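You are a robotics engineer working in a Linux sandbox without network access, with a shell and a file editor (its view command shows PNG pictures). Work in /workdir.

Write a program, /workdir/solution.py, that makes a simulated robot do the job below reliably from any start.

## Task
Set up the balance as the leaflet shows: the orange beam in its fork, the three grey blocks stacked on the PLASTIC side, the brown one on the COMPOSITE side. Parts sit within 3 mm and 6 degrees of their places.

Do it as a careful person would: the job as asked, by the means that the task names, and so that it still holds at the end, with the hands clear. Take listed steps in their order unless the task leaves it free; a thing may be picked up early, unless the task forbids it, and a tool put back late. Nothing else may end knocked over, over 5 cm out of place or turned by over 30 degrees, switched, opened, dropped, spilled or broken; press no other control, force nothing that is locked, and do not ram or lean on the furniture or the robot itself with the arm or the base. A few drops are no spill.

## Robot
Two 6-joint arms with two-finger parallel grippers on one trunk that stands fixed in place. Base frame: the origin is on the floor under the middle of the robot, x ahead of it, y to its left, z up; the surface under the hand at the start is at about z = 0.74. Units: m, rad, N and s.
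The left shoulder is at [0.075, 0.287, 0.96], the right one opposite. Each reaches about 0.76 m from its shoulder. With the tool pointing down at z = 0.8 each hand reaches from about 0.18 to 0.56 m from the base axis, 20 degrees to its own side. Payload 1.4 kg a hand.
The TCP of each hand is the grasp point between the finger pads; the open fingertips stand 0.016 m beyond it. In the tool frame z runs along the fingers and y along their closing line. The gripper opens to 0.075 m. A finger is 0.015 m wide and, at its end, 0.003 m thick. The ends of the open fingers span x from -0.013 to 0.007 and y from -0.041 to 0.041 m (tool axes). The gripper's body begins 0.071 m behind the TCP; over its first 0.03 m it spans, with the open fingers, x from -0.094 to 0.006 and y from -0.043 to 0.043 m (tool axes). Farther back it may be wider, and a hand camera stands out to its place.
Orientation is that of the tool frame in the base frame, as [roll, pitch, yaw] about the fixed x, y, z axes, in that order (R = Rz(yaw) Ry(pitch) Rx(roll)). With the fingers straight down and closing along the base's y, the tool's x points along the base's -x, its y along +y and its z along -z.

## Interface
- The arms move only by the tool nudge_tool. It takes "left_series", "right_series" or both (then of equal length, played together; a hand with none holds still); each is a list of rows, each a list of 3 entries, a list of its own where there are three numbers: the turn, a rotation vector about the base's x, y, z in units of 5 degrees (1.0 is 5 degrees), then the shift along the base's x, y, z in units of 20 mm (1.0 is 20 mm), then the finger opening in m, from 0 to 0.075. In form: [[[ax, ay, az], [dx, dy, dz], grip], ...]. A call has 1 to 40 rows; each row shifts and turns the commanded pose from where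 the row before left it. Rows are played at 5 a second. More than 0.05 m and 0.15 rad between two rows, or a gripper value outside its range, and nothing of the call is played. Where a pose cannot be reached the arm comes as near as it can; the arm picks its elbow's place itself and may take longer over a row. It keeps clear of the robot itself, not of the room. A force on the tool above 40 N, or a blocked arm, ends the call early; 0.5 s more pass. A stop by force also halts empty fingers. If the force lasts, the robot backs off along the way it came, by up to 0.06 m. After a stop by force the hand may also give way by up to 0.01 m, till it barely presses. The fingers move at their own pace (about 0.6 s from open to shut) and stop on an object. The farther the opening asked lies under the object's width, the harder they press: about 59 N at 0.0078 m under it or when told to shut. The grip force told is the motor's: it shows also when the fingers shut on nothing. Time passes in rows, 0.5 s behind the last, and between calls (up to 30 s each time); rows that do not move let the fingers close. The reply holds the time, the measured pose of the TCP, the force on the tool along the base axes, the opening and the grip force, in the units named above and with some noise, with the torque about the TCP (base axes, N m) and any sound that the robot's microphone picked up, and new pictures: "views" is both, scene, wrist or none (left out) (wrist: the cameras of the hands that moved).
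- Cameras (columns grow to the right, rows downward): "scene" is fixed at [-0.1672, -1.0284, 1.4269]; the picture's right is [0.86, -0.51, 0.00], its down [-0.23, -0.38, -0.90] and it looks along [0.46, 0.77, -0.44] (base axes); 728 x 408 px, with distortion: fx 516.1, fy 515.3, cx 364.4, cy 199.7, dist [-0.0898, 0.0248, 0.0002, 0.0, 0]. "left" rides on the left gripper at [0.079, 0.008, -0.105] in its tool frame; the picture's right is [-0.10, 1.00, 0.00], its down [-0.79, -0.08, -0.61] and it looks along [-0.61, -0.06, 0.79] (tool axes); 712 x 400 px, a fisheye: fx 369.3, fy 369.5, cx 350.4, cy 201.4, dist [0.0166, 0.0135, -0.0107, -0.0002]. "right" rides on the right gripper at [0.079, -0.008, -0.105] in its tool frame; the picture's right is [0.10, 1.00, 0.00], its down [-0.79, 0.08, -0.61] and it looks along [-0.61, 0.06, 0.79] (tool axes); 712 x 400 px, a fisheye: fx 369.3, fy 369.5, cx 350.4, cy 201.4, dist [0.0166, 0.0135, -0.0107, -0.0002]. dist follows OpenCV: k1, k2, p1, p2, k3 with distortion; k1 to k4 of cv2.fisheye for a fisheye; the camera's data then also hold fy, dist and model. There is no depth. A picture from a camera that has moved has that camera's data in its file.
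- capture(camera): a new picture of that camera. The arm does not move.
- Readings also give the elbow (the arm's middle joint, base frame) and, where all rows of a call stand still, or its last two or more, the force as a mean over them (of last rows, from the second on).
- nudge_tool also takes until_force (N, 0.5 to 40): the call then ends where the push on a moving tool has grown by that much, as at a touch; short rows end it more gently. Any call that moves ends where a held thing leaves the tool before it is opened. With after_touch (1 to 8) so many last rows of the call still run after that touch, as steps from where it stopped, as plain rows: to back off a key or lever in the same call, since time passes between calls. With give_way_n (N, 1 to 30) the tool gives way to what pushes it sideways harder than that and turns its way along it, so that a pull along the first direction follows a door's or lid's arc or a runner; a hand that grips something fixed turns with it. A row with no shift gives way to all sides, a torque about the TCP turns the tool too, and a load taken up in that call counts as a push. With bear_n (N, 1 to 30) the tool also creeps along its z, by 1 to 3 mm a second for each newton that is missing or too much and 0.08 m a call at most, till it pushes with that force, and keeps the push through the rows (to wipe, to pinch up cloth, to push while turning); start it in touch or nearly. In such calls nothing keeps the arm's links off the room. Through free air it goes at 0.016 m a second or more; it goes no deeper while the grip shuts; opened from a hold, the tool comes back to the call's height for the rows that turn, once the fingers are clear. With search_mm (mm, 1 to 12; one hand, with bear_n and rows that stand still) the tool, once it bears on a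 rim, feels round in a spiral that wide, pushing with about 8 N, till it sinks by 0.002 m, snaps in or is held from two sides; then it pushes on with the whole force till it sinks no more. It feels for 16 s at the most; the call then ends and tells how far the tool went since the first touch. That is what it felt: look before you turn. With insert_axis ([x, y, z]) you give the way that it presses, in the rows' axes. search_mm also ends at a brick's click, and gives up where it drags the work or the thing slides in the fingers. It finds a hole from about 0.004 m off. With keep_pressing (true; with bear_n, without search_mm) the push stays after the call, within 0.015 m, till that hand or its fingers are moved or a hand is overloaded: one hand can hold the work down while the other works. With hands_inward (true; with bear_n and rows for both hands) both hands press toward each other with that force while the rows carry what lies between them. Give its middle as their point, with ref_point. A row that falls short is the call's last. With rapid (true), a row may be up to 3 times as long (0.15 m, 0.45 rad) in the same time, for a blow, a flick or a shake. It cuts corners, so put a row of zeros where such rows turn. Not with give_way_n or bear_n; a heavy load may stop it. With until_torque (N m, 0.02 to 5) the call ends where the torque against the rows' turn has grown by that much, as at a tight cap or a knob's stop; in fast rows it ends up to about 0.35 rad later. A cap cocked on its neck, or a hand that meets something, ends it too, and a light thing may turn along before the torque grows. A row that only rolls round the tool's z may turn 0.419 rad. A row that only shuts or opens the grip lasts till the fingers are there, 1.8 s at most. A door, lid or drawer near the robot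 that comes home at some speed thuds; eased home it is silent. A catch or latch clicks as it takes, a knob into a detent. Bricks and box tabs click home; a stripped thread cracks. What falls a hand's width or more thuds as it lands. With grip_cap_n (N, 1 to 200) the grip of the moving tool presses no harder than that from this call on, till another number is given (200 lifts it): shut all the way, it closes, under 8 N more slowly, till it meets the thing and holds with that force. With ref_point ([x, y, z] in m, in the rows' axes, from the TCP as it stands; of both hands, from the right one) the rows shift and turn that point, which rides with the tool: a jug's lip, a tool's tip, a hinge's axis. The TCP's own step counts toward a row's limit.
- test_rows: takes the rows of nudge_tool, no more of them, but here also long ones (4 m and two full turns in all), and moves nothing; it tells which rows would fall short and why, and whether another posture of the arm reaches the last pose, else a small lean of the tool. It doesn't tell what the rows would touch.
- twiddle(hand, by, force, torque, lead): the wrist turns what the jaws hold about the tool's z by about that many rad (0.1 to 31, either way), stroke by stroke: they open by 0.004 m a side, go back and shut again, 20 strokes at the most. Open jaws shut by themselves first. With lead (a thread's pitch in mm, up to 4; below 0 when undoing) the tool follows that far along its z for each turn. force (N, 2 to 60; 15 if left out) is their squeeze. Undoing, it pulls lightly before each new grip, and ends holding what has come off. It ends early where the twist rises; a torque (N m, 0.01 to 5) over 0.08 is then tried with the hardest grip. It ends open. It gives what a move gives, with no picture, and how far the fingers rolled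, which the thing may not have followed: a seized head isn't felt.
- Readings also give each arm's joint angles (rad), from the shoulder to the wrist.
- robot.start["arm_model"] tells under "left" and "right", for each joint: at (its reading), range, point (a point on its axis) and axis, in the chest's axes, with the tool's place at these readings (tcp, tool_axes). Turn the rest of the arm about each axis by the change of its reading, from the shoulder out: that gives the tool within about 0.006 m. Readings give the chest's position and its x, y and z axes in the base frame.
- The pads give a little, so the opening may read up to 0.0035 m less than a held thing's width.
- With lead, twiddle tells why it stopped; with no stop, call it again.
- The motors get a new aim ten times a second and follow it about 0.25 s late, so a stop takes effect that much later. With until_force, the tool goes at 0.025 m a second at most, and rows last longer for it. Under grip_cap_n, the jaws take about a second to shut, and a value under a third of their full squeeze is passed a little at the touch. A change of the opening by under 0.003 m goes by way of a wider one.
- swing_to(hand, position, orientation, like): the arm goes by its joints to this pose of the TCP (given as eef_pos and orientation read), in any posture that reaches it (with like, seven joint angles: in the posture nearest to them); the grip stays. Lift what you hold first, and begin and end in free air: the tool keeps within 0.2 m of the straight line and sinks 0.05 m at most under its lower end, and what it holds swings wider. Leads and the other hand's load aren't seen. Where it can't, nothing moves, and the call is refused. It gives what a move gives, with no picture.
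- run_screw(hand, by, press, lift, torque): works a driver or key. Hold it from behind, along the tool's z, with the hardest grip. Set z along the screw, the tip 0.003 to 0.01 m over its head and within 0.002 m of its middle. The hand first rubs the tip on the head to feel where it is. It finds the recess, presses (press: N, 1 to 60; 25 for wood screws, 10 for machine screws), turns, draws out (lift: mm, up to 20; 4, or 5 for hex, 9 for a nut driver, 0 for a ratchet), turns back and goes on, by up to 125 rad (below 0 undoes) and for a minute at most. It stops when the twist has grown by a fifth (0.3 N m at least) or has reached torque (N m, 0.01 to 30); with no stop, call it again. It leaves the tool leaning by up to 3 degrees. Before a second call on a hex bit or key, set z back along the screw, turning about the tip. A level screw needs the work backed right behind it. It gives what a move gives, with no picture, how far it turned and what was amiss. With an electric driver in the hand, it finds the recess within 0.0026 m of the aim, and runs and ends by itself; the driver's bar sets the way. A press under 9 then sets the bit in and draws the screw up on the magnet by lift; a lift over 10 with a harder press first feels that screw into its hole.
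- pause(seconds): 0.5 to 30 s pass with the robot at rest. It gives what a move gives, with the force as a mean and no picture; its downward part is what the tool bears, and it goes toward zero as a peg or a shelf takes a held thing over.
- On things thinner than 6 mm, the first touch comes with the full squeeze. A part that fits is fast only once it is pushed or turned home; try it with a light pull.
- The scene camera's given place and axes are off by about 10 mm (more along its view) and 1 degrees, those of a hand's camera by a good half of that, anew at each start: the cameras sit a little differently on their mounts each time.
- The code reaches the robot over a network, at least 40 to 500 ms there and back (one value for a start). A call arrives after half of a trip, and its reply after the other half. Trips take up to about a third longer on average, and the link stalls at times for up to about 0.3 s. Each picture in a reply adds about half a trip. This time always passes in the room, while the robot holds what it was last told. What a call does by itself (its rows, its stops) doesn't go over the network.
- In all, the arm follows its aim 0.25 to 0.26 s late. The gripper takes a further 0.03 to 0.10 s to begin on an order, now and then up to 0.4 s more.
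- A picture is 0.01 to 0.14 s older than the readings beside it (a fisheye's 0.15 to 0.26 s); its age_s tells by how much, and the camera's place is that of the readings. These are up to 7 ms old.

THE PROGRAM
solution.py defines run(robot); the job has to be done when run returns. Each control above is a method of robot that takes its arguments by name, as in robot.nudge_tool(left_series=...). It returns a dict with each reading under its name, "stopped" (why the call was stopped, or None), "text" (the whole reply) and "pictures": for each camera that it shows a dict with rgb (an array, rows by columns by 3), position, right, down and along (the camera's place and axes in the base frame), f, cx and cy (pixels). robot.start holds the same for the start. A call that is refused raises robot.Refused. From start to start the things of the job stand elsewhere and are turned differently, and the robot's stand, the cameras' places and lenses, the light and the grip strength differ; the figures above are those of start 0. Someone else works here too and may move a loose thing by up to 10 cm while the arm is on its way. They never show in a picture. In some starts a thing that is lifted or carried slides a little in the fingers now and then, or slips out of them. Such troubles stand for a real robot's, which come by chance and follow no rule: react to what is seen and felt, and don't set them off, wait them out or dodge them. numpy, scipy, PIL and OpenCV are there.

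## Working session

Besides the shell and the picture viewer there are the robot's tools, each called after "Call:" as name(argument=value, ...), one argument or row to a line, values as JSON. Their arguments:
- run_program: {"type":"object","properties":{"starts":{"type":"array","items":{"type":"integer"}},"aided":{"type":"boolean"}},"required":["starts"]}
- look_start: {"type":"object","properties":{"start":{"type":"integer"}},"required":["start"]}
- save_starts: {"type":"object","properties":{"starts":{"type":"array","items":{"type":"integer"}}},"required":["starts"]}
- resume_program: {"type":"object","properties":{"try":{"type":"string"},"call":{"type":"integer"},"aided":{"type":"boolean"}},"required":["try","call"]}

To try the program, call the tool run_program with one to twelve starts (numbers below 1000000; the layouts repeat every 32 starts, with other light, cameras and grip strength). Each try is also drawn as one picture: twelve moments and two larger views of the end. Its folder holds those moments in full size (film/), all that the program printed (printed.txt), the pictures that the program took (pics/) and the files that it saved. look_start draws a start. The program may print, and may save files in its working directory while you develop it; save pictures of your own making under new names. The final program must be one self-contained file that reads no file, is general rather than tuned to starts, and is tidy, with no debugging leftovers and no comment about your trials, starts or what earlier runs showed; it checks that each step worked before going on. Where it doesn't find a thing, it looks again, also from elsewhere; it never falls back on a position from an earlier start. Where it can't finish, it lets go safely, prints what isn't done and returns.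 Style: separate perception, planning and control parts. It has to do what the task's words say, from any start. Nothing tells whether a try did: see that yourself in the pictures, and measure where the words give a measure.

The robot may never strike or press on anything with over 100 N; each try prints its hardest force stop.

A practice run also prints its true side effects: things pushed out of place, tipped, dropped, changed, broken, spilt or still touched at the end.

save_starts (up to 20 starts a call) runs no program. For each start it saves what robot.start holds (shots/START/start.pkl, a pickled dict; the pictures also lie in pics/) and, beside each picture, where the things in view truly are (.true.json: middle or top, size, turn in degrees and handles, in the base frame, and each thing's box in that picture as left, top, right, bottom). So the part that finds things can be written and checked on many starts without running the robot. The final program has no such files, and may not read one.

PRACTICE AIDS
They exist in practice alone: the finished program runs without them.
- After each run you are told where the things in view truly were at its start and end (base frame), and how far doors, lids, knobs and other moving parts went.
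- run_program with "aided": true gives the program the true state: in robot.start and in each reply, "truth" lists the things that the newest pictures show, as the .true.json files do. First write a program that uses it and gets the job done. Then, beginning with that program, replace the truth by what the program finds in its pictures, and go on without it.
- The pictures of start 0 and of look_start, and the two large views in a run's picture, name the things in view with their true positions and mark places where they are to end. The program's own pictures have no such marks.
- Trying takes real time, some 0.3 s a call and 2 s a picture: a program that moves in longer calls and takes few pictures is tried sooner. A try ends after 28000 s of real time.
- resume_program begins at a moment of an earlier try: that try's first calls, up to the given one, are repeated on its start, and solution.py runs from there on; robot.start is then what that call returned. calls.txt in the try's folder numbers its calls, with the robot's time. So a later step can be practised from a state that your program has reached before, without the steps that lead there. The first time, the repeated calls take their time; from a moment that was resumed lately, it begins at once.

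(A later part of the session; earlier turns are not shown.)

```bash
cd /workdir && cat src/g_*
```

```text
# ======================================================================================================================
# Planning: the steps of the job, and when each is done
# ======================================================================================================================

Step = collections.namedtuple("Step", "name bearer place words")
STEPS = [Step("beam", "stand", seat(), "the beam in its fork"),
         Step("brown", "beam", tray_place(1), "the brown block on the COMPOSITE tray")]
STEPS += [Step("grey", "beam", tray_place(-1, level), f"grey block {level + 1} on the PLASTIC tray") for level in range(3)]
HALF_TURN = np.diag([-1.0, -1.0, 1.0, 1.0])


def goes_in_tray(step):
    return step.bearer == "beam" and step.place[2, 3] < (TRAY_FLOOR + BLOCK_SIZE[2]) * MM


def misfit(thing, step):
    """The twist from the step's place to the thing, whichever way round it lies."""
    return min((twist_between(step.place, thing.local @ half) for half in (np.eye(4), HALF_TURN)), key=lambda t: abs(t[5]))


def sits(thing, step):
    """Whether the thing is as near to the step's place as the job asks."""
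    error = misfit(thing, step)
    return np.linalg.norm(error[:3]) < 2.9 * MM and np.linalg.norm(error[3:]) < 5.5 * DEG


def is_neat(thing, step):
    """Whether it is so with some room to spare, also as seen from the stand; after the last step the beam is level."""
    error = misfit(thing, step)
    if thing.shape is BEAM:
        return abs(error[1]) + TRAY_ARM * MM * abs(error[5]) < 1.8 * MM
    tilt = 0 if step is STEPS[-1] else twist_between(seat(), thing.parent.local)[4] / DEG
    return max(np.linalg.norm(error[:3]), distance(thing.parent.local @ thing.local, seat(tilt) @ step.place)) < 2.4 * MM


def swung(beam, tilt=None, centring=0.0):
    """The seated beam's pose with another tilt (degrees), and drawn by a share toward the middle of its fork."""
    error = twist_between(seat(), beam.local)
    error[[0, 1, 5]] *= 1 - centring
    error[4] = error[4] if tilt is None else tilt * DEG
    return beam.parent.pose @ stepped(seat(), error)


def tipped(place, inset, height):
    """A block's pose over its place in a tray, with its far, outer corner lowest, so far in and so high (mm)."""
    outward = np.sign(place[0, 1] * place[0, 3])
    corner = pose(BLOCK_SIZE * (0.5, 0.5 * outward, -0.5) * MM)
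    return stepped(place @ corner, twist((-inset, -inset * outward, height), (-FULL_TILT * outward, 4.5, 0))) @ inverse(corner)


# ======================================================================================================================
# Planning: grasps, places to set things down, and ways between them
# ======================================================================================================================

# tool: the tool's pose in the thing's frame; back: the way out in that frame; opening: of the fingers on the way in.
Grasp = collections.namedtuple("Grasp", "tool back opening")
Pick = collections.namedtuple("Pick", "hand thing grasp turned")  # turned: the thing's frame for the grasp, in its own


def grasp_from_above(x, z, lean, opening):
    """Closes along the thing's y, with the fingertips at this x and z (mm)."""
    leaning = tool_pose((0, 0, 0), 0, lean * DEG)
    tool = shifted(leaning, np.array([x, 0, z]) * MM - leaning[:3, :3] @ FINGERTIP)
    return Grasp(tool, np.array([-15, 0, 42]) * MM, opening * MM)


def grasp_from_beside(end, slant):
    """Closes on the top and the underside of the beam's crossbar, with the camera toward the pin."""
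    level = np.array([(-end, 0, 0), (0, 0, end), (0, 1, 0)], float).T
    tool = pose(np.array([end * 40, -4, 0]) * MM, turn((0, 0, slant * DEG)) @ level)
    return Grasp(tool, -55 * MM * tool[:3, 2], 50 * MM)


def grasp_on_tray(end, lean):
    """Closes on the long walls of one of the beam's trays."""
    tool, back, opening = grasp_from_above(-33, -69.5, lean, 70)
    across = flat_pose(end * TRAY_ARM * MM, 0, 0, np.pi / 2)
    return Grasp(across @ tool, across[:3, :3] @ back, opening)


# In the order of preference. Only a block that is held near one end, by leaning fingers, gets past the beam's leg.
GRASPS = {
    BLOCK: [grasp_from_above(x, -1.5, lean, opening) for opening in (70, 57)
            for x, lean in ((-28, 35), (-28, 41), (-8, 5), (-5, 20), (-28, 15), (0, 35))],
    BEAM: [grasp_from_above(-58, -9, lean, 44) for lean in (15, 30, 0)]
    + [grasp_from_beside(end, slant) for slant in (0, 15, -15) for end in (-1, 1)]
    + [grasp_from_above(x, -9, lean, 44) for x, lean in ((-70, 35), (-35, 30), (35, 20))]
    + [grasp_on_tray(end, 35) for end in (-1, 1)],
}
WIDTHS = {BLOCK: BLOCK_SIZE, BEAM: (53, 10, 22)}  # between the fingers, as they close along x, y or z
SKEWS = {BLOCK: (0, 14, -14), BEAM: (0,)}  # degrees; a block turns into line as the fingers close
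LIFT = {BLOCK: 0.025, BEAM: 0.035}         # how far a thing goes straight up from its place


def line(start, end, step=0.01):
    count = int(max(distance(start, end) / step, np.linalg.norm(turn_vector(inverse(start) @ end)) / (4 * step))) + 2
    return np.array([blend(start, end, share) for share in np.linspace(0, 1, count)])


def arc(hand, start, end, level, step=0.012):
    """Poses from start to end: round the shoulder with the load kept level, or else straight by the joints."""
    centre = np.r_[hand.arm.points[0, :2], 0]

    def polar(tool):
        x, y, z = tool[:3, 3] - centre
        bearing, heading = np.arctan2(y, x), np.arctan2(-tool[1, 0], -tool[0, 0])
        return np.r_[np.hypot(x, y), bearing, z, wrapped(heading - bearing), turn_vector(inverse(tool_pose((0, 0, 0), heading)) @ tool)]

    def cartesian(radius, bearing, z, heading, *tilt):
        return stepped(tool_pose(centre + (radius * np.cos(bearing), radius * np.sin(bearing), z), bearing + heading), (0, 0, 0, *tilt))

    joints = hand.arm.solve([start, end])
    count = int(max(distance(start, end), np.abs(joints[1] - joints[0]).max() / 4) / step) + 2
    if level:
        return np.array([cartesian(*row) for row in np.linspace(polar(start), polar(end), count)])
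    return hand.arm.chain(np.linspace(*joints, count))[0]


class Planner:
    EASY_ROOM, WORK_ROOM, WAY_ROOM = 0.25, 0.1, 0.02  # rad that the joints keep in hand
    WORK_GAP, WAY_GAP = 2 * MM, 22 * MM               # what the hand and its load keep clear by
    HIGH = 0.96                                       # above this only the walls stand round the table
    BEFORE_ROBOT = np.array([[0.15, 0, 0], [0.2, 0.47, 0]])  # free room, where the hands are parked

    def __init__(self, scene, hands):
        self.scene, self.hands = scene, hands
        self.failures = collections.Counter()

    def note_failure(self, pick):
        self.failures[pick.hand, pick.thing, id(pick.grasp)] += 1

    def gap(self, shape, poses, skip=None, table=True):
        """The least gap between the shape at these poses and the room, leaving out one thing and what that bears."""
        points = apply(poses, shape.corners).reshape(-1, 3)
        left, near, right, far = self.scene.ground.insets(points, self.BEFORE_ROBOT).T
        inside = np.minimum(np.minimum(left, far), np.maximum(np.minimum(near, right), points[:, 2] - self.HIGH))
        gaps = [inside.min(), points[:, 2].min() - TABLE if table else 1.0]
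        return min(gaps + [thing.shape.clearance(shape, inverse(thing.pose) @ poses)
                           for thing in self.scene.present if skip not in thing.lineage])

    def hand_gap(self, hand, tools, opening, skip=None):
        """The least gap of the hand at these poses; it also keeps out of the other hand's parking place."""
        fingers = hand_shape(round(opening / MM))
        apart = (hand.sign * apply(tools, np.vstack([fingers.corners, WRIST.corners]))[..., 1]).min() + 0.26
        return min(apart, self.gap(fingers, tools, skip), self.gap(WRIST, tools, skip))

    @staticmethod
    def _work_tools(thing, grasp, places):
        """For each place, the tool's poses: at the grasp, backed out of it, and with the thing lifted."""
        tools = np.stack([places @ grasp.tool, places @ shifted(grasp.tool, grasp.back), places @ grasp.tool], -3)
        tools[..., 2, 2, 3] += LIFT[thing.shape]
        return tools

    def _room(self, hand, thing, grasp, places):
        tools = self._work_tools(thing, grasp, np.asarray(places))
        return hand.calibration.room(tools.reshape(-1, 4, 4)).reshape(-1, 3).min(1)

    def _is_clear(self, hand, thing, grasp, place):
        at, back, lifted = self._work_tools(thing, grasp, place)
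        return self.hand_gap(hand, np.vstack([line(at, back), line(at, lifted)]), grasp.opening, thing) > self.WORK_GAP

    def can_work(self, hand, thing, grasp, place):
        """Whether the hand can take the thing from this place, or leave it there."""
        return self._room(hand, thing, grasp, [place])[0] > self.WORK_ROOM and self._is_clear(hand, thing, grasp, place)

    def _final_room(self, hand, thing, grasp, step):
        """The room that the joints have at the step's place, and that place in its bearer's frame, the better way round."""
        bearer = self.scene.one(step.bearer)

        def room(place):
            ways_in = [bearer.pose @ tipped(place, 2, 11), swung(bearer, FULL_TILT) @ tipped(place, 0, 0)] if goes_in_tray(step) else []
            return min([self._room(hand, thing, grasp, [bearer.pose @ place])[0]]
                       + [hand.calibration.room([way_in @ grasp.tool])[0] for way_in in ways_in])

        return max(((room(place), place) for place in (step.place, step.place @ HALF_TURN)), key=lambda option: option[0])

    def final_place(self, hand, thing, grasp, step, least_room=WORK_ROOM):
        """The step's place in its bearer's frame, if the hand can leave the thing there with this grasp; else None."""
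        room, place = self._final_room(hand, thing, grasp, step)
        above = raised(self.scene.one(step.bearer).pose @ place, 3 * MM)
        return place if room > least_room and self._is_clear(hand, thing, grasp, above) else None

    def _ease(self, hand, thing, grasp, step):
        """Ranks the ways to do the step: those that have failed twice come last, those that stretch the arm before them."""
        return -(self.failures[hand, thing, id(grasp)] // 2), min(self._final_room(hand, thing, grasp, step)[0], self.EASY_ROOM)

    def _spots(self, thing):
        """Poses of the thing all over the table."""
        ground = self.scene.ground
        grid = np.stack(np.meshgrid(*(np.arange(*span, 0.02) for span in ground.bounds.T), [0]), -1).reshape(-1, 3)
        spots = np.tile([thing.shape.on_table(0, 0, yaw) for yaw in np.arange(0, 360, 10) * DEG], (len(grid), 1, 1, 1))
        spots[..., :2, 3] = apply(ground.frame, grid)[:, None, :2]
        spots = spots.reshape(-1, 4, 4)
        corners = np.array(list(itertools.product(*zip(thing.shape.low, thing.shape.high))))
        return spots[ground.insets(apply(spots, corners)).min((1, 2)) > 0.02]

    def waiting_place(self, hand, thing, grasp, step):
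        """A place on the table where this grasp can leave the thing, and from where some hand can then do the step."""
        spots = self._spots(thing)
        rooms = self._room(hand, thing, grasp, spots)
        spots, rooms = spots[rooms > self.WORK_ROOM], rooms[rooms > self.WORK_ROOM]
        finals = [(other, thing, last) for other in self.hands for last in GRASPS[thing.shape]
                  if step and self.final_place(other, thing, last, step) is not None]
        finals.sort(key=lambda final: self._ease(*final, step), reverse=True)
        detours = np.linalg.norm(spots[:, :2, 3] - thing.pose[:2, 3], axis=1)
        options = [] if finals else [(min(room, 0.3) - detour, spot, None) for room, detour, spot in zip(rooms, detours, spots)]
        for (rank, final), turned in itertools.product(enumerate(finals[:4] if len(spots) else []), (np.eye(4), HALF_TURN)):
            both = np.minimum(rooms, self._room(*final, spots @ turned))
            options += [(min(both[k], 0.3) - 0.5 * detours[k] - 0.03 * rank, spots[k], (*final, spots[k] @ turned))
                        for k in np.flatnonzero(both > self.WORK_ROOM + 0.05)]
        for _, spot, onward in sorted(options, key=lambda option: -option[0])[:4000]:
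            if (self.gap(thing.shape, spot[None], thing, table=False) > 0.018
                    and self.can_work(hand, thing, grasp, spot) and (onward is None or self.can_work(*onward))):
                return spot
        return None

    def picks(self, thing):
        """The ways to take the thing from where it is, best first."""
        for skew, grasp in itertools.product(SKEWS[thing.shape], GRASPS[thing.shape]):
            pivot = pose(grasp.tool[:3, 3])
            picks = [Pick(hand, thing, grasp, half @ pivot @ flat_pose(0, 0, 0, skew * DEG) @ inverse(pivot))
                     for hand in self.hands if hand.calibration.begun for half in (np.eye(4), HALF_TURN)]
            picks.sort(key=lambda pick: -self._room(*pick[:3], [thing.pose @ pick.turned])[0])
            yield from (pick for pick in picks if self.can_work(*pick[:3], thing.pose @ pick.turned))

    def choose_pick(self, things, step):
        """A way to take one of the things straight to the step's place, or else to the table; with no step, to the table."""
        picks = [pick for thing in things for pick in self.picks(thing)]
        options = [((-(self.failures[pick.hand, pick.thing, id(pick.grasp)] // 2), 0), self.waiting_place, pick) for pick in picks]
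        options += [(self._ease(*pick[:3], step), self.final_place, pick) for pick in picks if step]
        options.sort(key=lambda option: option[0], reverse=True)
        return next((pick for _, place_for, pick in options if place_for(*pick[:3], step) is not None), None)

    def vantage(self, hand, point, swing=0, away=0.16):
        """A free pose from which the camera shows the point as steeply as the arm can, swung so many degrees round it."""
        x, y, _ = point - hand.arm.points[0]
        tools = [stepped(tool_pose(point, np.arctan2(y, x) + swing * DEG, lean * DEG), (0.02, 0, -away - more, 0, 0, 0))
                 for more in (0, 0.05) for lean in (0, 8, 16, 24, 32, 40)]
        return next((tool for tool, room in zip(tools, hand.calibration.room(tools))
                     if room > self.WORK_ROOM and self.hand_gap(hand, tool[None], FULL_OPENING) > self.WAY_GAP), None)

    def _way_gap(self, hand, tools, opening):
        load = self.scene.load_of(hand)
        gap = self.hand_gap(hand, tools, opening, load)
        if load is None:
            return gap
        carried = tools @ load.local
        return min(gap, self.gap(load.shape, carried, load), self.scene.ground.insets(carried[:, :3, 3]).min())

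    def way_out(self, hand):
        """The end of a short, straight way from where the hand is: upward, unless another way is freer."""
        start = hand.tool.pose
        up, back = np.array([0, 0, 1.0]), -start[:3, 2]
        ends = [shifted(start, 0.045 * unit(way)) for way in (up, up + back, back)]
        return max(ends, key=lambda end: min(self._way_gap(hand, line(start, end)[1:], hand.width), 2 * MM,
                                             hand.calibration.room([end])[0]))

    def _gate(self, hand, end, opening, height, retreat, inward):
        """The straight way from an end of a route to a free pose, at least so high and so far drawn back; else None."""
        way = hand.arm.points[0] - end[:3, 3] if inward else end[:3, 0] * abs(end[2, 2]) - end[:3, 2]
        lifted = raised(end, max(0.0, height - end[2, 3]))
        gates = [shifted(lifted, unit(way * (1, 1, 0)) * (retreat + more)) for more in (0, 0.03, 0.06, 0.1, 0.15)]
        least = min(self.WAY_GAP, self._way_gap(hand, end[None], opening) - 1 * MM)
        return next((line(end, gate) for gate, room in zip(gates, hand.calibration.room(gates))
                     if room > 0.06 and self._way_gap(hand, gate[None], opening) > self.WAY_GAP
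                     and self._way_gap(hand, line(end, gate), opening) > least), None)

    def route(self, hand, goal, opening, hover=0.0):
        """Three stretches of poses (out, across, in) on a low, free way to the goal, at least `hover` over it; else None."""
        ends = np.array([hand.tool.pose, goal])
        gate = functools.cache(lambda k, *where: self._gate(hand, ends[k], opening, *where))
        room = min(self.WAY_ROOM, hand.calibration.room(ends).min() - 0.01)
        ways = itertools.product((0, 0.015, 0.03, 0.05, 0.08, 0.12, 0.17, 0.22), (0, 0.04, 0.1, 0.18), *[(False, True)] * 2)
        for rise, retreat, inward, by_joints in sorted(ways, key=lambda way: way[0] + 0.7 * way[1] + 0.08 * way[3]):
            height = ends[:, 2, 3].min() + rise
            first = gate(0, max(height, ends[0, 2, 3]), retreat, inward)
            last = gate(1, max(height, ends[1, 2, 3] + hover), retreat, inward)
            if first is not None and last is not None:
                across = arc(hand, first[-1], last[-1], not by_joints)
                if (hand.calibration.room(np.vstack([first, across, last])).min() > room
                        and self._way_gap(hand, across, opening) > self.WAY_GAP):
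                    return first, across, last[::-1]
        return None


def held_width(thing, tool):
    """How thick the thing is between the fingers of a tool at this pose in its frame."""
    return WIDTHS[thing.shape][np.abs(tool[:3, 1]).argmax()] * MM
```

```bash
cd /workdir && cat src/h_* src/i_*
```

```text
# ======================================================================================================================
# Control: one hand
# ======================================================================================================================

class Setback(Exception):
    """A step has not gone as planned; the job goes on from a new look at how things stand."""


def camera_pose(picture):
    axes = np.array([picture["right"], picture["down"], picture["along"]]).T
    return pose(picture["position"], Rotation.from_matrix(axes).as_matrix())


def paced(poses, pace):
    """One pose a row along the stretch, eased at both ends, and at most `pace` (m) apart."""
    lengths = [np.hypot(distance(a, b), 0.2 * np.linalg.norm(turn_vector(inverse(a) @ b))) for a, b in zip(poses, poses[1:])]
    marks = np.r_[0, np.cumsum(lengths)]
    count = int(marks[-1] / pace + 2 * min(1, marks[-1] / pace)) + 1
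    speeds = np.minimum(np.minimum(np.arange(count) + 1, count - np.arange(count)), 3)
    places = np.interp(marks[-1] * np.cumsum(speeds) / speeds.sum(), marks, np.arange(len(poses)))
    return [blend(poses[k], poses[k + 1], place - k) for place in places for k in [min(int(place), len(poses) - 2)]]


class Drive:
    """The soft joints of an arm. A joint only moves once its aim leads it by more than its friction and its play."""

    PLAY = np.array([2.7, 0, 0, 0, 1.5, 1.0]) * 1e-3       # rad to either side, between a motor and its link
    FRICTION = np.array([4.2, 0, 8.2, 4.8, 6.5, 6]) * 1e-3  # rad to either side, between an aim and its motor
    FRICTION_PER_LOAD = np.array([0, 1.75, 0, 0, 0, 0]) * 1e-3
    GIVE = np.array([0, 18, 18, 160, 160, 160]) * 1e-3      # rad for each N m of what the hand carries
    CLEAR_STEP = 3e-3                                       # rad; a smaller step is not driven in full

    def __init__(self, arm, reading):
        self.arm = arm
        self.motors = self.links = self.aim = arm.solve([reading])[0]
        self.bias = np.zeros(6)  # the lead at which a joint is in the middle between its two ways
        self.weight, self.centre = 0.0, np.zeros(3)  # of what is carried, in N and in the tool's frame

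    def sag(self, joints):
        tools, points, axes = self.arm.chain(joints)
        return self.GIVE * (np.cross(apply(tools, self.centre[None]) - points, (0, 0, -self.weight)) * axes).sum(2)

    def _leads(self, joints):
        return self.bias - self.sag(joints)

    def _widths(self, joints):
        return self.PLAY + self.FRICTION + self.FRICTION_PER_LOAD * np.abs(self.arm.load(joints))

    def aims(self, path):
        """The aims that take the links along a path of joint angles, and the way in which each moves at its end."""
        leads, widths = self._leads(path), self._widths(path)
        ways, aims = 0.5 * np.clip((self.aim - self.links - leads[0]) / widths[0], -1, 1), []
        for joints, step, width in zip(path + leads, np.diff(path, axis=0, prepend=[self.links]), widths):
            ways = np.clip(ways + step / self.CLEAR_STEP, -1, 1)
            aims.append(joints + ways * width)
        return np.array(aims), ways

    def update(self, aim, reading, ways):
        """Takes in where the motors have got to."""
        before, self.aim, self.motors = self.links, *self.arm.solve([aim, reading])
        self.links = np.clip(self.links, self.motors - self.PLAY, self.motors + self.PLAY)
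        width, lead = self._widths(self.links[None])[0], self.aim - self.links - self._leads(self.links[None])[0]
        slid = (np.abs(ways) == 1) & (np.abs(self.links - before) > self.CLEAR_STEP)
        self.bias += 0.7 * (lead - np.where(slid, ways * width, np.clip(lead, -width, width)))


class Hand:
    """Moves one arm and takes its pictures. `tool` is where the hand truly is, `aim` what the arm was last told."""

    ROWS = 40  # the most that a call takes

    def __init__(self, robot, side):
        self.robot, self.side, self.sign = robot, side, 1 if side == "left" else -1
        self.arm = Arm(robot.start, side)
        self.calibration = Calibration(self.arm)
        self.tool = Body(None, np.eye(4), name="hand")
        self.grip = FULL_OPENING
        self.aim = self._pose_in(robot.start)
        self.drive = Drive(self.arm, self.aim)
        self._read(robot.start, np.zeros(6))
        self.mount = inverse(self.aim) @ camera_pose(robot.start["pictures"][side])
        self.camera = Body(None, self.mount, self.tool)

    def aloft(self, x=0.29, y=0.39):
        """A pose high over the table, so far out to the arm's own side; as given, it is where the hand is parked."""
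        return self.calibration.tool(tool_pose((x, y * self.sign, 1.0)))

    def _pose_in(self, reply):
        return pose(reply[self.side + "_eef_pos"], Rotation.from_euler("xyz", reply[self.side + "_orientation"]).as_matrix())

    def _read(self, reply, ways):
        self.drive.update(self.aim, self._pose_in(reply), ways)
        self.reading = self.arm.chain(self.drive.links[None])[0][0]
        self.width = reply[self.side + "_width"]
        self.tool.shape, self.tool.local = hand_shape(round(self.width / MM)), self.calibration.tool(self.reading)

    def _play(self, aims, ways=np.zeros(6)):
        """Sends the arm through these commanded poses, one a row."""
        rows = []
        for aim in aims:
            for part in paced([self.aim, aim], 0.012) if distance(self.aim, aim) > 0.045 else [aim]:
                change = np.r_[turn_vector(part @ inverse(self.aim)) / (5 * DEG), (part - self.aim)[:3, 3] / (20 * MM)]
                rows.append([change[:3].tolist(), change[3:].tolist(), float(self.grip)])
                self.aim = part
        for first in range(0, len(rows), self.ROWS):
            try:
                reply = self.robot.nudge_tool(**{self.side + "_series": rows[first:first + self.ROWS]}, views="none")
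            except self.robot.Refused as refusal:
                reply = {**self.robot.pause(seconds=0.5), "stopped": str(refusal)}
            if reply["stopped"]:
                self.aim = self._pose_in(reply)
                self._read(reply, np.zeros(6))
                raise Setback(f"the {self.side} arm was stopped ({reply['stopped']})")
        self._read(reply, ways)

    def picture(self):
        return View(self.robot.capture(camera=self.side)["pictures"][self.side], self.camera)

    def find_mount(self):
        """Finds how the camera sits on the hand, from where it shows the open fingers."""
        Fit(self.picture(), [self.tool], [self.tool], {self.camera: (self.mount, spread((3.5, 3.5, 6), 0.35))}, 200)

    def shut(self):
        self.grip = 0.0
        self._play([self.aim])

    def bear(self, thing):
        """Allows for the thing's weight from the next move on."""
        self.drive.weight, self.drive.centre = WEIGHTS[thing.name], apply(thing.local, CENTRES[thing.shape])[0]

    def let_go(self, opening):
        """Opens the fingers, and at once takes back what the arm was lifting, so that it does not spring up."""
        joints = self.drive.aim + self.drive.sag(self.drive.links[None])
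        self.grip, self.drive.weight = opening, 0.0
        self._play(self.arm.chain(joints)[0][[0, 0]])

    def wait(self, rows=3):
        self._play([self.aim] * rows)

    def follow(self, stretches, pace):
        """Moves the tool along these stretches of true poses, easing through the corners between them."""
        tools = [self.tool.pose]
        for stretch in stretches:
            tools += paced([tools[-1], *stretch[1:]], pace)
        joints = self.calibration.joints(tools)
        aims, ways = self.drive.aims(self.drive.links + joints[1:] - joints[0])
        self._play(self.arm.chain(aims[[*range(len(aims)), -1]])[0], ways)

    def move(self, body, goals, pace=6 * MM):
        """Takes the body, which is the tool or the thing in it, through these poses on straight lines."""
        tools = [self.tool.pose] + [goal @ inverse(body.pose) @ self.tool.pose for goal in goals]
        self.follow([line(start, end) for start, end in zip(tools, tools[1:])], pace)

    def settle(self, body, goal, tolerance, tries=4):
        """Brings the body to the goal by the arm's readings; slight turns are let be."""
        for _ in range(tries):
            error = twist_between(goal, body.pose)
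            if (np.abs(error) < tolerance).all():
                break
            self.move(body, [stepped(goal, error * (np.abs(error) < 0.4 * tolerance) * (0, 0, 0, 1, 1, 1))])


# ======================================================================================================================
# Control: the job
# ======================================================================================================================

ROUGHLY = twist(3, 2.5)


def within(body, goal, tolerance):
    return (np.abs(twist_between(goal, body.pose)) < tolerance).all()


class Job:
    MOST_TURNS = 60

    def __init__(self, robot):
        self.robot = robot
        self.hands = [Hand(robot, "left"), Hand(robot, "right")]
        self.scene = Scene()
        self.planner = Planner(self.scene, self.hands)
        self.placed = []  # the things that were seen in their places, in the order of the steps
        self.tries = collections.Counter()  # how often a thing has been left on the balance for each step
        self.pick = None   # how the thing that is being fetched or carried is taken
        self.mishaps = 0   # the setbacks since a thing was last taken or let go

    # Moving and looking

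    def travel(self, hand, goal, opening=None, hover=None):
        """Brings the hand to the goal, or with `hover` to a pose at least so far over it; the other hand makes way."""
        for other in self.hands:
            if other is not hand:
                self.park(other)
        self.go(hand, goal, opening, hover)

    def go(self, hand, goal, opening=None, hover=None):
        route = self.planner.route(hand, goal, max(opening or 0.0, hand.width), hover or 0.0)
        if route is None:
            raise Setback(f"there is no free way for the {hand.side} hand")
        route = route if hover is None else route[:2]
        if opening is not None:
            hand.follow(route[:1], 0.022)
            hand.grip, route = opening, route[1:]
        hand.follow(route, 0.014 if self.scene.load_of(hand) else 0.022)

    def park(self, hand):
        if distance(hand.tool.pose, hand.aloft()) > 0.05:
            self.go(hand, hand.aloft())

    def look(self, hand, *things):
        """Takes a picture, or two, that must show these things."""
        for _ in range(2):
            seen = self.scene.observe(hand)
            unseen = [thing for thing in things if thing not in seen]
            if not unseen:
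                return
        raise Setback(f"the {hand.side} camera does not show the {unseen[0].name} where it should be")

    def align(self, hand, body, goal, tolerance, watched, tries=3):
        """Moves and looks till the picture shows the body at the goal, which is a function; says whether it does."""
        for _ in range(tries):
            hand.settle(body, goal(), 0.8 * tolerance, 3)
            self.look(hand, *watched)
            if within(body, goal(), tolerance):
                return True
        return False

    def views_of(self, point, hands):
        """Takes one of the hands to one vantage of the point after another, and yields each hand with what it sees."""
        for swing, hand in itertools.product((0, 30, -30), hands):
            tool = self.planner.vantage(hand, point, swing)
            if tool is not None and self.planner.route(hand, tool, hand.width) is not None:
                self.travel(hand, tool)
                yield hand, self.scene.observe(hand, surveying=True)

    def nearer_first(self, point):
        return sorted(self.hands, key=lambda hand: np.linalg.norm(point - hand.arm.points[0]))

    # Finding the things and checking the work

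    def begin(self):
        for hand in self.hands:
            hand.follow([arc(hand, hand.tool.pose, hand.aloft(), False)], 0.022)
            hand.find_mount()
        self.survey(0.31, (0.39, 0.25, 0.1))

    def survey(self, x, ys):
        for hand in self.hands:
            hand.grip = 3 * MM
            for y in ys:
                hand.move(hand.tool, [hand.aloft(x, y)], 0.022)
                self.scene.observe(hand, surveying=True)
            hand.move(hand.tool, [hand.aloft()], 0.022)

    def search(self):
        """Looks for the missing things: where they were last, then all over the table."""
        for thing in [thing for thing in self.scene.things if thing.lost]:
            point = np.r_[thing.pose[:2, 3], TABLE]
            for _ in self.views_of(point, self.nearer_first(point)):
                if thing not in self.scene.things:
                    break
        if self.scene.missing():
            for hand in self.hands:
                self.park(hand)
            self.survey(0.33, (0.5, 0.32, 0.17, 0.03))

    def inspect(self, thing):
        """Takes a closer look at a thing on the balance; it is lost if no view shows it."""
        point = apply(thing.pose, CENTRES[thing.shape])[0]
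        hands = sorted(self.hands, key=lambda hand: distance(hand.tool.pose, thing.pose))
        if not any(thing in seen for _, seen in itertools.islice(self.views_of(point, hands), 3)):
            self.scene.lose(thing)

    def review(self, unseen=()):
        """Notes which steps are done. Nothing is found wanting without a closer look."""
        before, self.placed = self.placed, []
        for step in STEPS:
            things = [thing for thing in self.on_balance() if thing.name == step.name and thing not in self.placed]
            if not things:
                return
            thing = min(things, key=lambda thing: distance(thing.local, step.place))
            checks = [sits] if thing in before or self.tries[step.words] > 2 else [sits, is_neat]
            if (thing in unseen or not all(check(thing, step) for check in checks)) and not self.scene.covered(thing):
                self.inspect(thing)
            if thing.lost or not all(check(thing, step) for check in checks):
                return
            self.placed.append(thing)

    def on_balance(self):
        return [thing for thing in self.scene.present if self.scene.one("stand") in thing.lineage[1:]]

    def in_the_way(self):
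        """The blocks on the balance that are not in their places."""
        return [thing for thing in self.on_balance() if thing.shape is BLOCK and thing not in self.placed]

    # Taking

    def fetch(self, step):
        """Takes a thing for the step, or first one that is in the way."""
        things, strays = [thing for thing in self.scene.named(step.name) if thing not in self.placed], self.in_the_way()
        if strays:
            things = [max(strays, key=lambda thing: (thing.name == "grey", thing.pose[2, 3]))]
        things.sort(key=lambda thing: distance(thing.pose, self.scene.one(step.bearer).pose @ step.place))
        self.pick = self.planner.choose_pick(things, step if things[0].name == step.name and len(strays) < 2 else None)
        if self.pick is None:
            raise Setback(f"no hand can take the {things[0].name}")
        hand, thing, grasp, turned = self.pick
        planned_at = thing.pose

        def tool(backed):
            if not within(thing, planned_at, twist(12, 8)):
                raise Setback(f"the {thing.name} has been moved")
            return thing.pose @ turned @ shifted(grasp.tool, backed * grasp.back)

        self.travel(hand, tool(1), grasp.opening, hover=0.05)
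        self.scene.observe(hand)
        if thing.lost:
            raise Setback(f"the {thing.name} has been moved")
        self.align(hand, hand.tool, lambda: tool(1), ROUGHLY, [thing])
        self.align(hand, hand.tool, lambda: tool(0), twist(2, 2), [thing])
        self.take(hand, thing, grasp, turned)

    def take(self, hand, thing, grasp, turned):
        hand.shut()
        if not -4.5 * MM < hand.width - held_width(thing, grasp.tool) < 2 * MM:
            hand.let_go(grasp.opening)
            raise Setback(f"the fingers did not close on the {thing.name}")
        miss = twist_between(thing.pose @ turned @ grasp.tool, hand.tool.pose)
        thing.parent, thing.local = hand.tool, inverse(stepped(grasp.tool, miss * (1, 0, 1, 0, 1, 0)))
        hand.bear(thing)
        self.mishaps = 0
        hand.settle(hand.tool, raised(hand.tool.pose, LIFT[thing.shape]), twist(5, 3), 3)
        self.look(hand, thing)

    # Setting down

    def deliver(self, hand, step):
        """Brings the thing in the hand to the step's place if it can, or else to the table."""
        thing = self.scene.load_of(hand)
        grasp, place = self.pick.grasp._replace(tool=inverse(thing.local)), None
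        if thing.name != step.name or self.in_the_way():
            step = None
        elif self.mishaps < 3:
            place = self.planner.final_place(hand, thing, grasp, step, Planner.WAY_ROOM)
        bearer = self.scene.one(step.bearer) if place is not None else None
        if bearer is None:
            place = self.planner.waiting_place(hand, thing, grasp, step)
            self.planner.note_failure(self.pick)
        if place is None:
            raise Setback(f"there is no place for the {thing.name}")

        def bring(height, tolerance, tries):
            return self.align(hand, thing, lambda: (bearer.pose if bearer else np.eye(4)) @ raised(place, height * MM),
                              tolerance, [thing, bearer] if bearer else [thing], tries)

        self.travel(hand, raised((bearer.pose @ place if bearer else place) @ grasp.tool, LIFT[thing.shape]), hover=0.015)
        self.look(hand, thing)
        bring(LIFT[thing.shape] / MM, ROUGHLY, 3)
        if bearer is None:
            there = bring(2, twist((5, 5, 2), (1.5, 1.5, 3)), 4)
        elif thing.shape is BEAM:
            there = (bring(27, twist((2.5, 1.6, 3), 1.5), 4) and bring(9, twist((1.6, 1.4, 2.5), 1.2), 4)
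                     and bring(1.5, twist((1.2, 0.9, 1.5), (1, 1.5, 0.5)), 6))
        elif goes_in_tray(step):
            there = self.put_in_tray(hand, thing, bearer, place)
        else:
            there = self.put_on_stack(hand, thing, bearer, place, step is STEPS[-1])
        if not there:
            raise Setback(f"the {thing.name} would not go to its place")
        if bearer:
            self.tries[step.words] += 1
        self.release(hand, thing, bearer, grasp)

    def put_in_tray(self, hand, block, beam, place):
        """Dips the block's far, outer corner into the tray, slides it home and levels it. The tray goes down with it."""
        over_rim = tipped(place, 2.3, TRAY_RIM - TRAY_FLOOR + 4)
        if not self.align(hand, block, lambda: beam.pose @ over_rim, twist((1.3, 1.3, 2), (1.2, 1.2, 0.8)), [block, beam], 5):
            return False
        dipped, home = beam.pose @ tipped(place, 2.3, 1.5), tipped(place, 0.2, 0.8)
        hand.move(block, [dipped], 3 * MM)
        hand.settle(block, dipped, twist((2, 2, 1.5), 2), 1)
        hand.move(block, [beam.pose @ home, swung(beam, FULL_TILT) @ home], 3 * MM)
        self.look(hand, block, beam)
        if not within(block, swung(beam, FULL_TILT) @ home, twist((1.2, 1.2, 1.6), 1.5)):
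            self.align(hand, block, lambda: swung(beam, FULL_TILT) @ home, twist((1.2, 1.2, 1.6), 1.5), [block, beam], 2)
        goal = middle = swung(beam, FULL_TILT, centring=1) @ raised(place, 0.5 * MM)
        for _ in range(6):
            hand.move(block, [goal], 3 * MM)
            self.look(hand, block, beam)
            if not within(block, beam.pose @ place, twist((2.5, 2.5, 3.2), 2.3)):
                return False
            askew = yaw_of(beam.local)
            if abs(askew) < 0.4 * DEG and within(block, middle, twist((1.3, 1.3, 2.5), 2)):
                break
            against_wall = beam.local[1, 3] - np.sign(askew * place[0, 3]) * TRAY_PLAY * MM  # to push the beam straight
            goal = middle if abs(askew) < 0.4 * DEG else shifted(middle, against_wall * beam.parent.pose[:3, 1])
        return True

    def put_on_stack(self, hand, block, beam, place, last):
        """Brings the block just over the one under it. The last one then goes down with the stack till the beam is level."""
        stages = [(7, None, twist((1.5, 1.5, 2), 1.5)), (1.5, None, twist((1.1, 1.1, 1.5), 1.2))]
        if last:
            stages.append((0, 0, twist((1.3, 1.3, 1.0), 1.2)))
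        return all(self.align(hand, block, lambda: swung(beam, tilt, centring=0.5) @ raised(place, height * MM), tolerance,
                              [block, beam], 5) for height, tilt, tolerance in stages)

    def release(self, hand, thing, bearer, grasp):
        way_out = thing.pose[:3, :3] @ grasp.back
        self.scene.set_down(thing, bearer)
        self.pick, self.mishaps = None, 0
        hand.let_go(grasp.opening)
        hand.settle(hand.tool, shifted(hand.tool.pose, way_out), twist(6, 3), 2)
        seen = self.scene.observe(hand)
        self.review(unseen=[thing] if thing not in seen else [])
        if len(self.placed) == len(STEPS):
            self.review(unseen=self.placed[-1:])

    # The whole

    def advance(self):
        step = STEPS[len(self.placed)]
        if self.pick and self.scene.load_of(self.pick.hand):
            self.deliver(self.pick.hand, step)
        elif set(self.scene.missing()) - {"leaflet"}:
            self.search()
        else:
            self.fetch(step)

    def recover(self):
        """Finds out what the hands still hold, takes them away from the work, and looks at how things stand."""
        for hand in self.hands:
            load = self.scene.load_of(hand)
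            if load:
                hand.wait()
                if hand.width < held_width(load, inverse(load.local)) - 5 * MM:
                    self.scene.lose(load)
                    hand.drive.weight = 0.0
            if hand.tool.pose[2, 3] < Planner.HIGH - 0.04:
                hand.settle(hand.tool, self.planner.way_out(hand), twist(6, 3), 2)
                seen = self.scene.observe(hand)
                if not self.scene.load_of(hand):
                    self.review(unseen=[thing for thing in self.on_balance()[-1:] if thing not in seen])

    def work(self):
        self.begin()
        shaken = False
        for _ in range(self.MOST_TURNS):
            try:
                if shaken:
                    shaken = False
                    self.recover()
                if len(self.placed) == len(STEPS):
                    break
                self.advance()
            except Setback as setback:
                print(f"Setback: {setback}.")
                shaken, self.mishaps = True, self.mishaps + 1
                if self.pick:
                    self.planner.note_failure(self.pick)
        for hand in self.hands:
            self.park(hand)
        for step in STEPS[len(self.placed):]:
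            print(f"Not done: {step.words}.")


def run(robot):
    Job(robot).work()
```

```bash
cd /workdir && cat dev/hook.py dev/p1.py dev/rp.py dev/S.sh dev/L.sh dev/ed.py; ls dev; ls; ls tries 2>/dev/null | tail -30
```

```text
# ---------------------------------------------------------------- DEV HOOK
import pickle, traceback, time
np.set_printoptions(precision=1, suppress=True, linewidth=250)
DEV = dict(log=open("log.txt", "w"), n=0, obs=[], truth=None, t=0.0, job=None, calls=[])
def _md(t): return np.r_[t[:3] * 1e3, np.degrees(t[3:])]
def _log(*a): print(f"{DEV['n']:4d} {DEV['t']:6.1f}", *a, file=DEV["log"], flush=True)
_print = print
def print(*a, **k):
    if "file" not in k:
        _log("PRINT", *a); DEV["setbacks"] = DEV.get("setbacks", 0) + 1
        if DEV["setbacks"] > 8: raise RuntimeError("too many setbacks")
    _print(*a, **k)
class _Robot:
    def __init__(s, robot): s.robot = robot; s.start = robot.start; s.Refused = robot.Refused
    def __getattr__(s, name):
        def call(**k):
            if DEV["n"] > 520: raise RuntimeError("too many calls")
            r = getattr(s.robot, name)(**k); DEV["n"] += 1; DEV["t"] = r.get("time_s", DEV["t"])
            if name == "capture": DEV["truth"] = r.pop("truth", None); DEV["pic"] = {a: b for a, b in r["pictures"][k["camera"]].items() if a != "rgb"}
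            else:
                DEV["calls"].append((DEV["n"], k, {a: b for a, b in r.items() if a not in ("pictures", "truth")}))
                extra = [l for l in r["text"].split("\n") if not l.startswith(("left_", "right_", "time_s", "chest")) and "joints allow" not in l and "stops so far" not in l]
                if r["stopped"] or extra: _log("  REPLY", r["stopped"], extra)
            return r
        return call
def _state(job):
    things = job.scene.things; tools = [h.tool for h in job.hands]
    return dict(things=[(t.name, t.local.copy(), None if t.parent is None else (tools + things).index(t.parent) if t.parent in tools + things else None, t.lost) for t in things],
                hands=[dict(tool=h.tool.local.copy(), width=h.width, cam=h.camera.local.copy(), mount=h.mount, reading=h.reading, aim=h.aim, grip=h.grip,
                            cal=(h.calibration.errors.copy(), h.calibration.covariance.copy(), h.calibration.remainder.copy(), h.calibration.begun)) for h in job.hands],
                ground=None if job.scene.ground is None else (job.scene.ground.frame, job.scene.ground.box.copy()))
_MATCH = {}
_fit = Fit.__init__
def _fit_logged(s, *a, **k):
    _fit(s, *a, **k); _MATCH.update({b: (s.match[b], s.seen[b]) for b in s.match})
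Fit.__init__ = _fit_logged
_observe = Scene.observe
def _observe_logged(s, hand, *a, **k):
    job = DEV["job"]; before = _state(job); pred = hand.tool.local; t0 = time.process_time(); _MATCH.clear()
    seen = _observe(s, hand, *a, **k)
    DEV["obs"].append(dict(n=DEV["n"], side=hand.side, before=before, after=_state(job), truth=DEV["truth"], pic=DEV["pic"], seen=[s.things.index(t) for t in seen if t in s.things]))
    _log(f"  look {hand.side[0]}", _md(twist_between(pred, hand.tool.local)), " ".join(f"{t.name[:2]}{'' if t in seen else '?'}{'LOST' if t.lost else ''}:{_MATCH[t][0]:.2f}/{_MATCH[t][1]}" for t in s.things if t in _MATCH), f"{time.process_time() - t0:.1f}s", _rel(job, hand, seen))
    return seen
def _rel(job, hand, seen):
    beam, load, out = job.scene.one("beam"), job.scene.load_of(hand), ""
    if beam in seen and beam.parent and beam.parent.name == "stand":
        out += f"| beam {_md(twist_between(seat(), beam.local))}"
        if load in seen and len(job.placed) < 5:
            t = Body(load.shape, inverse(beam.pose) @ load.pose); m = misfit(t, STEPS[len(job.placed)])
            if np.abs(m[:3]).max() < 0.04: out += f" load {_md(m)}"
    if load in seen: out += f" inhand {_md(twist_between(job.pick.grasp.tool, inverse(load.local)))}"
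    return out
Scene.observe = _observe_logged
def _trace(cls, name, after=None):
    f = getattr(cls, name, None)
    if f is None: return
    def g(s, *a, **k):
        if after is None: _log(name, *[getattr(x, "words", None) or getattr(x, "side", None) or getattr(x, "name", "") for x in a])
        t0 = time.process_time(); r = f(s, *a, **k)
        if after: _log(name, after(s, r, *a, **k), f"{time.process_time() - t0:.1f}s")
        return r
    setattr(cls, name, g)
for _n in ("fetch", "deliver", "take", "recover", "survey", "release", "search", "put_in_tray", "put_on_stack"): _trace(Job, _n)
def _misfits(job): return " ".join(f"{t.name[:2]}{min((_md(misfit(t, st)) for st in STEPS if st.name == t.name), key=lambda m: np.abs(m[:3]).sum())}" for t in sorted(job.on_balance(), key=lambda t: (t.name, t.local[2, 3])) if t.parent.name in ("stand", "beam"))
_trace(Job, "inspect")
_trace(Job, "review", lambda s, r, *a, **k: f"{len(s.placed)} placed {_misfits(s)}")
_trace(Job, "align", lambda s, r, hand, body, goal, *a, **k: f"{r} {_md(twist_between(goal(), body.pose))}")
_trace(Hand, "move", lambda s, r, body, goals, *a, **k: f"      {_md(twist_between(goals[-1], body.pose))} aim-read {(s.aim - s.reading)[:3, 3] * 1e3}")
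for _n in ("shut", "let_go"): _trace(Hand, _n, lambda s, r, *a: f"{s.width * 1e3:.1f}")
_trace(Planner, "choose_pick", lambda s, r, *a, **k: r and f"{r.hand.side} {r.thing.name} at {r.thing.pose[:3, 3] * 1e3} grasp {[g is r.grasp for g in GRASPS[r.thing.shape]].index(True)} turned {np.degrees(yaw_of(r.turned)):.0f}")
_trace(Planner, "waiting_place", lambda s, r, *a, **k: None if r is None else f"{r[:3, 3] * 1e3} {np.degrees(yaw_of(r)):.0f}")
_trace(Planner, "route", lambda s, r, *a, **k: r and f"{r[0][0][:3, 3] * 1e3} {r[1][0][:3, 3] * 1e3} {r[1][-1][:3, 3] * 1e3} -> {a[1][:3, 3] * 1e3}")
_init = Job.__init__
def _init_logged(s, robot): _init(s, robot); DEV["job"] = s
Job.__init__ = _init_logged
_run = run
def run(robot):
    try: _run(_Robot(robot))
    except Exception:
        _log(traceback.format_exc()); _print(traceback.format_exc()[-400:])
    job = DEV["job"]
    _log("END", len(job.placed), _misfits(job))
    _print("calls", DEV["n"], "time", DEV["t"], "placed", len(job.placed))
    pickle.dump(dict(obs=DEV["obs"], calls=DEV["calls"], start={k: v for k, v in robot.start.items()}), open("dev.pkl", "wb"))
from dbg import *
import json
globals().update(load('g'))
class FH:
    def __init__(s,st,side,rng=None):
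        s.side=side;s.sign=1 if side=='left' else -1;s.arm=Arm(st,side);s.calibration=Calibration(s.arm);s.calibration.begun=True
        if rng is not None: s.calibration.errors=rng.normal(size=20)*Calibration.SIZES*np.r_[.4,.4,.4,1,1,.6,[.4]*6,[.5]*6,.4,.4]
        s.park=tool_pose((0.29,s.sign*0.39,1.0));s.tool=Body(hand_shape(75),s.park)
def layout(s,rng=None,move=0):
    T={}
    for c in ['scene','left','right']:
        for t in json.load(open(f'/workdir/shots/{s}/pics/000_{c}.true.json'))['things']: T[(t['name'],tuple(t['centre']))]=t
    T=list(T.values());sc=Scene();S=[t for t in T if 'stand' in t['name']]
    S=S[0]['centre'] if S else (0.627,-0.01)
    sc._add(Body(STAND,STAND.on_table(*S[:2],-np.pi/2),name='stand'))
    Lf=[t['centre'] for t in T if 'leaf' in t['name']];Lf=Lf[0] if Lf else (S[0]+0.1,S[1]-0.385)
    sc._add(Body(LEAFLET,LEAFLET.on_table(Lf[0]-0.0945,Lf[1],-np.pi/2),name='leaflet'))
    for t in T:
        n={'orange beam':'beam','plastic block':'grey','composite block':'brown'}.get(t['name'])
        if n: sc._add(Body(SHAPES[n],SHAPES[n].on_table(*t['centre'][:2],(t['yaw']+(90 if n!='beam' else 0))*DEG),name=n))
    sc.ground.box=np.array([[-59,-21],[60,20]])+150
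    st=pickle.load(open(f'/workdir/shots/{s}/start.pkl','rb'))
    return sc,[FH(st,k,rng) for k in('left','right')]
def sim(s,rng=None):
    sc,H=layout(s,rng);P=Planner(sc,H);out=[];t0=time.time();hs=[]
    for st in STEPS:
        name=st.name;par=sc.one(st.bearer);txt=''
        for hop in range(3):
            pk=P.choose_pick([t for t in sc.named(name) if t.parent is None],st)
            if pk is None: txt+='NOPICK';break
            h,t,g,tu=pk;gi=[x is g for x in GRASPS[t.shape]].index(True);t.local=t.local@tu
            def go(T,op,hov=0):
                r=P.route(h,T,op,hov);h.tool.local=T
                if r is not None and t.parent is h.tool: hs.append(round(((r[1]@t.local)[:,2,3].mean()+t.shape.low[2]-TABLE)*1e3))
                return '!' if r is None else ''
            txt+=f'{h.side[0]}{gi}'+('s' if abs(tu[0,1])>.01 else '')+go(t.pose@shifted(g.tool,g.back),g.opening,0.05)
            h.tool.local=t.pose@g.tool;t.attach(h.tool);h.tool.local=raised(h.tool.local,LIFT[t.shape])
            pl=P.final_place(h,t,g,st,0.02);fin=pl is not None
            pl=par.pose@pl if fin else P.waiting_place(h,t,g,st)
            if pl is None: txt+='NOPLACE';break
            if fin: txt+='(%.2f)'%P._final_room(h,t,g,st)[0] if P._final_room(h,t,g,st)[0]<.25 else ''
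            txt+=go(raised(pl@g.tool,LIFT[t.shape]),held_width(t,g.tool),0.015)
            h.tool.local=pl@g.tool;t.attach(par if fin else None);h.tool.local=pl@shifted(g.tool,g.back);txt+=go(h.park,g.opening)
            if fin: t.local=st.place;break
            txt+='>'
        else: txt+='LOOP'
        out.append(txt)
        if 'NO' in txt:
            if name=='beam': t=sc.one('beam');t.parent=par;t.local=seat()
        if name=='brown': sc.one('beam').local=seat(4)
    print(s,' '.join(out),hs,round(time.time()-t0),flush=True)
if __name__=='__main__':
    for s in eval(sys.argv[1]): sim(s,np.random.default_rng(s+int(sys.argv[2])) if len(sys.argv)>2 else None)
"""replay helpers: R=Run('012_start2'); sc,hand,H=R.state(n,'after')"""
from dbg import *
globals().update(load())
from PIL import Image
class FakeRobot:
    Refused=ValueError
    def __init__(s,st): s.start=st
    def capture(s,camera): return dict(pictures={camera:s.pic})
class Run:
    def __init__(s,name):
        s.dir=sorted(glob.glob(f'/workdir/runs/{name}'))[-1];d=pickle.load(open(s.dir+'/dev.pkl','rb'));s.__dict__.update(d);s.by={o['n']:o for o in s.obs}
        ns=[int(l.split()[0]) for l in open(s.dir+'/calls.txt') if 'capture' in l];fs=sorted((f for f in glob.glob(s.dir+'/pics/*.png') if '/000_' not in f),key=lambda f:int(f.split('/')[-1].split('_')[0]));s.files=dict(zip(ns,fs))
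    def state(s,n,when='after'):
        o=s.by[n];S=o[when];rb=FakeRobot(s.start);job=Job(rb);H=job.hands;sc=job.scene
        rb.pic=dict(o['pic'],rgb=np.array(Image.open(s.files[n]).convert('RGB')))
        for h,d in zip(H,S['hands']):
            h.tool.local=d['tool'];h.width=d['width'];h.tool.shape=hand_shape(round(d['width']*1e3));h.camera.local=d['cam'];h.reading=d['reading'];h.aim=d['aim'];h.grip=d['grip']
            c=h.calibration;c.errors,c.covariance,c.remainder,c.begun=d['cal'][:4]
        sc.things=[Body(SHAPES[nm],loc,name=nm) for nm,loc,_,_ in S['things']];al=[h.tool for h in H]+sc.things
        for t,(_,_,p,lost) in zip(sc.things,S['things']): t.parent=None if p is None else al[p];t.lost=lost
        if S['ground']: sc.ground=Ground(S['ground'][0]);sc.ground.box=S['ground'][1].copy()
        h=H[o['side']=='right'];s.job=job;s.view=View(rb.pic,h.camera);return sc,h
    def show(s,n,when='after',z=1.5,redo=False,plain=False,gamma=0.7):
        sc,h=s.state(n,'before' if redo else when)
        if redo: sc.observe(h)
        im=np.ascontiguousarray(overlay(s.view,[] if plain else sc.present+[h.tool],z,gamma=gamma));cv2.putText(im,str(n),(5,20),0,0.7,(255,255,0),2);return im
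def sheet(ims,cols=2,out='/tmp/a.png'):
    ims=ims+[ims[0]*0]*(-len(ims)%cols);cv2.imwrite(out,np.vstack([np.hstack(ims[i:i+cols]) for i in range(0,len(ims),cols)])[...,::-1])
if __name__=='__main__':
    R=Run(sys.argv[1]);o=sys.argv[3] if len(sys.argv)>3 else ''
    ns=eval(sys.argv[2]);sheet([R.show(n,'before' if 'b' in o else 'after',z=2.5 if len(ns)==1 else 1.3 if len(ns)<7 else 0.9,redo='r' in o,plain='p' in o) for n in ns],1 if len(ns)==1 else 2 if len(ns)<7 else 3)
#!/bin/bash
# S.sh 'glob' : setbacks, redos and end state of each try
for d in /workdir/runs/$1; do echo "== $(basename $d) $(grep -c ' look ' $d/log.txt) looks: $(grep -E "PRINT|inspect|choose_pick|release|Error" $d/log.txt | sed -E 's/^ *([0-9]+) +[0-9.]+ /\1 /; s/ +/ /g; s/choose_pick (.)[a-z]* (..)[a-z]* at.*grasp ([0-9]+).*/\1\3\2/; s/release [a-z]* [a-z]* (stand|beam) */+/; s/release.*/_/; s/inspect (..).*/?\1/; s/PRINT Setback: the/!/; s/arm was stopped .*left the tool.*/SLIP/; s/ where it should be//' | awk '{ if ($2 ~ /^[+_]/) printf "%s", $2; else printf " %s", $0 }' | sed -E 's/([0-9]+) ([lr?])/\1\2/g' | cut -c1-600)"; done
#!/bin/bash
# L.sh RUN lo hi [grep-v pattern]
awk -v lo=$2 -v hi=$3 '$1+0>=lo && $1+0<=hi' /workdir/runs/$1/log.txt | grep -Ev "${4:-ZZZ}" | sed -E 's/^ *([0-9]+) +[0-9.]+ /\1 /; s/ +/ /g; s/\[ /[/g; s/ [0-9.]+s( |$)/ /; s/ aim-read.*//' | cut -c1-230
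def sub(f,a,b,n=1):
    import glob
    f=glob.glob(f'/workdir/src/{f}_*.py')[0] if len(f)==1 else f
    s=open(f).read(); assert s.count(a)>=1,(f,a); open(f,'w').write(s.replace(a,b,n))

def cut(f,a,b,new=''):
    import glob
    f=glob.glob(f'/workdir/src/{f}_*.py')[0];s=open(f).read();i=s.index(a);j=s.index(b,i) if b else len(s);old=s[i:j];open(f,'w').write(s[:i]+new+s[j:]);return old
L.sh
S.sh
ba.py
ba2.py
c1.pkl
c1.py
c10.py
c11.py
c12.py
c13.py
c14.py
c15.py
c2.py
c3.py
c4.py
c5.py
c6.py
c7.py
c8.py
c9.pkl
c9.py
dbg.py
ed.py
ev.py
ex1.py
ex2.py
ex3.py
ex4.py
ex5.py
ex6.py
ex7.py
ex8.py
ex9.py
ex_common.py
f1.py
fin.py
fing.pkl
fit0.py
hook.py
k1.py
kin.py
mont.py
p1.py
p2.py
p3.py
p4.py
p5.py
plot.py
q1.py
q10.py
q2.py
q3.py
q4.py
q5.py
q6.py
q7.py
q8.py
q9.py
r2.py
r3.py
rel.py
rp.py
s1.py
s2.py
s3.py
s4.py
t1.py
t2.py
tr.py
z.py
__pycache__
bak
build.sh
dev
pics
runs
shots
solution.py
src
start0
tab.py
```

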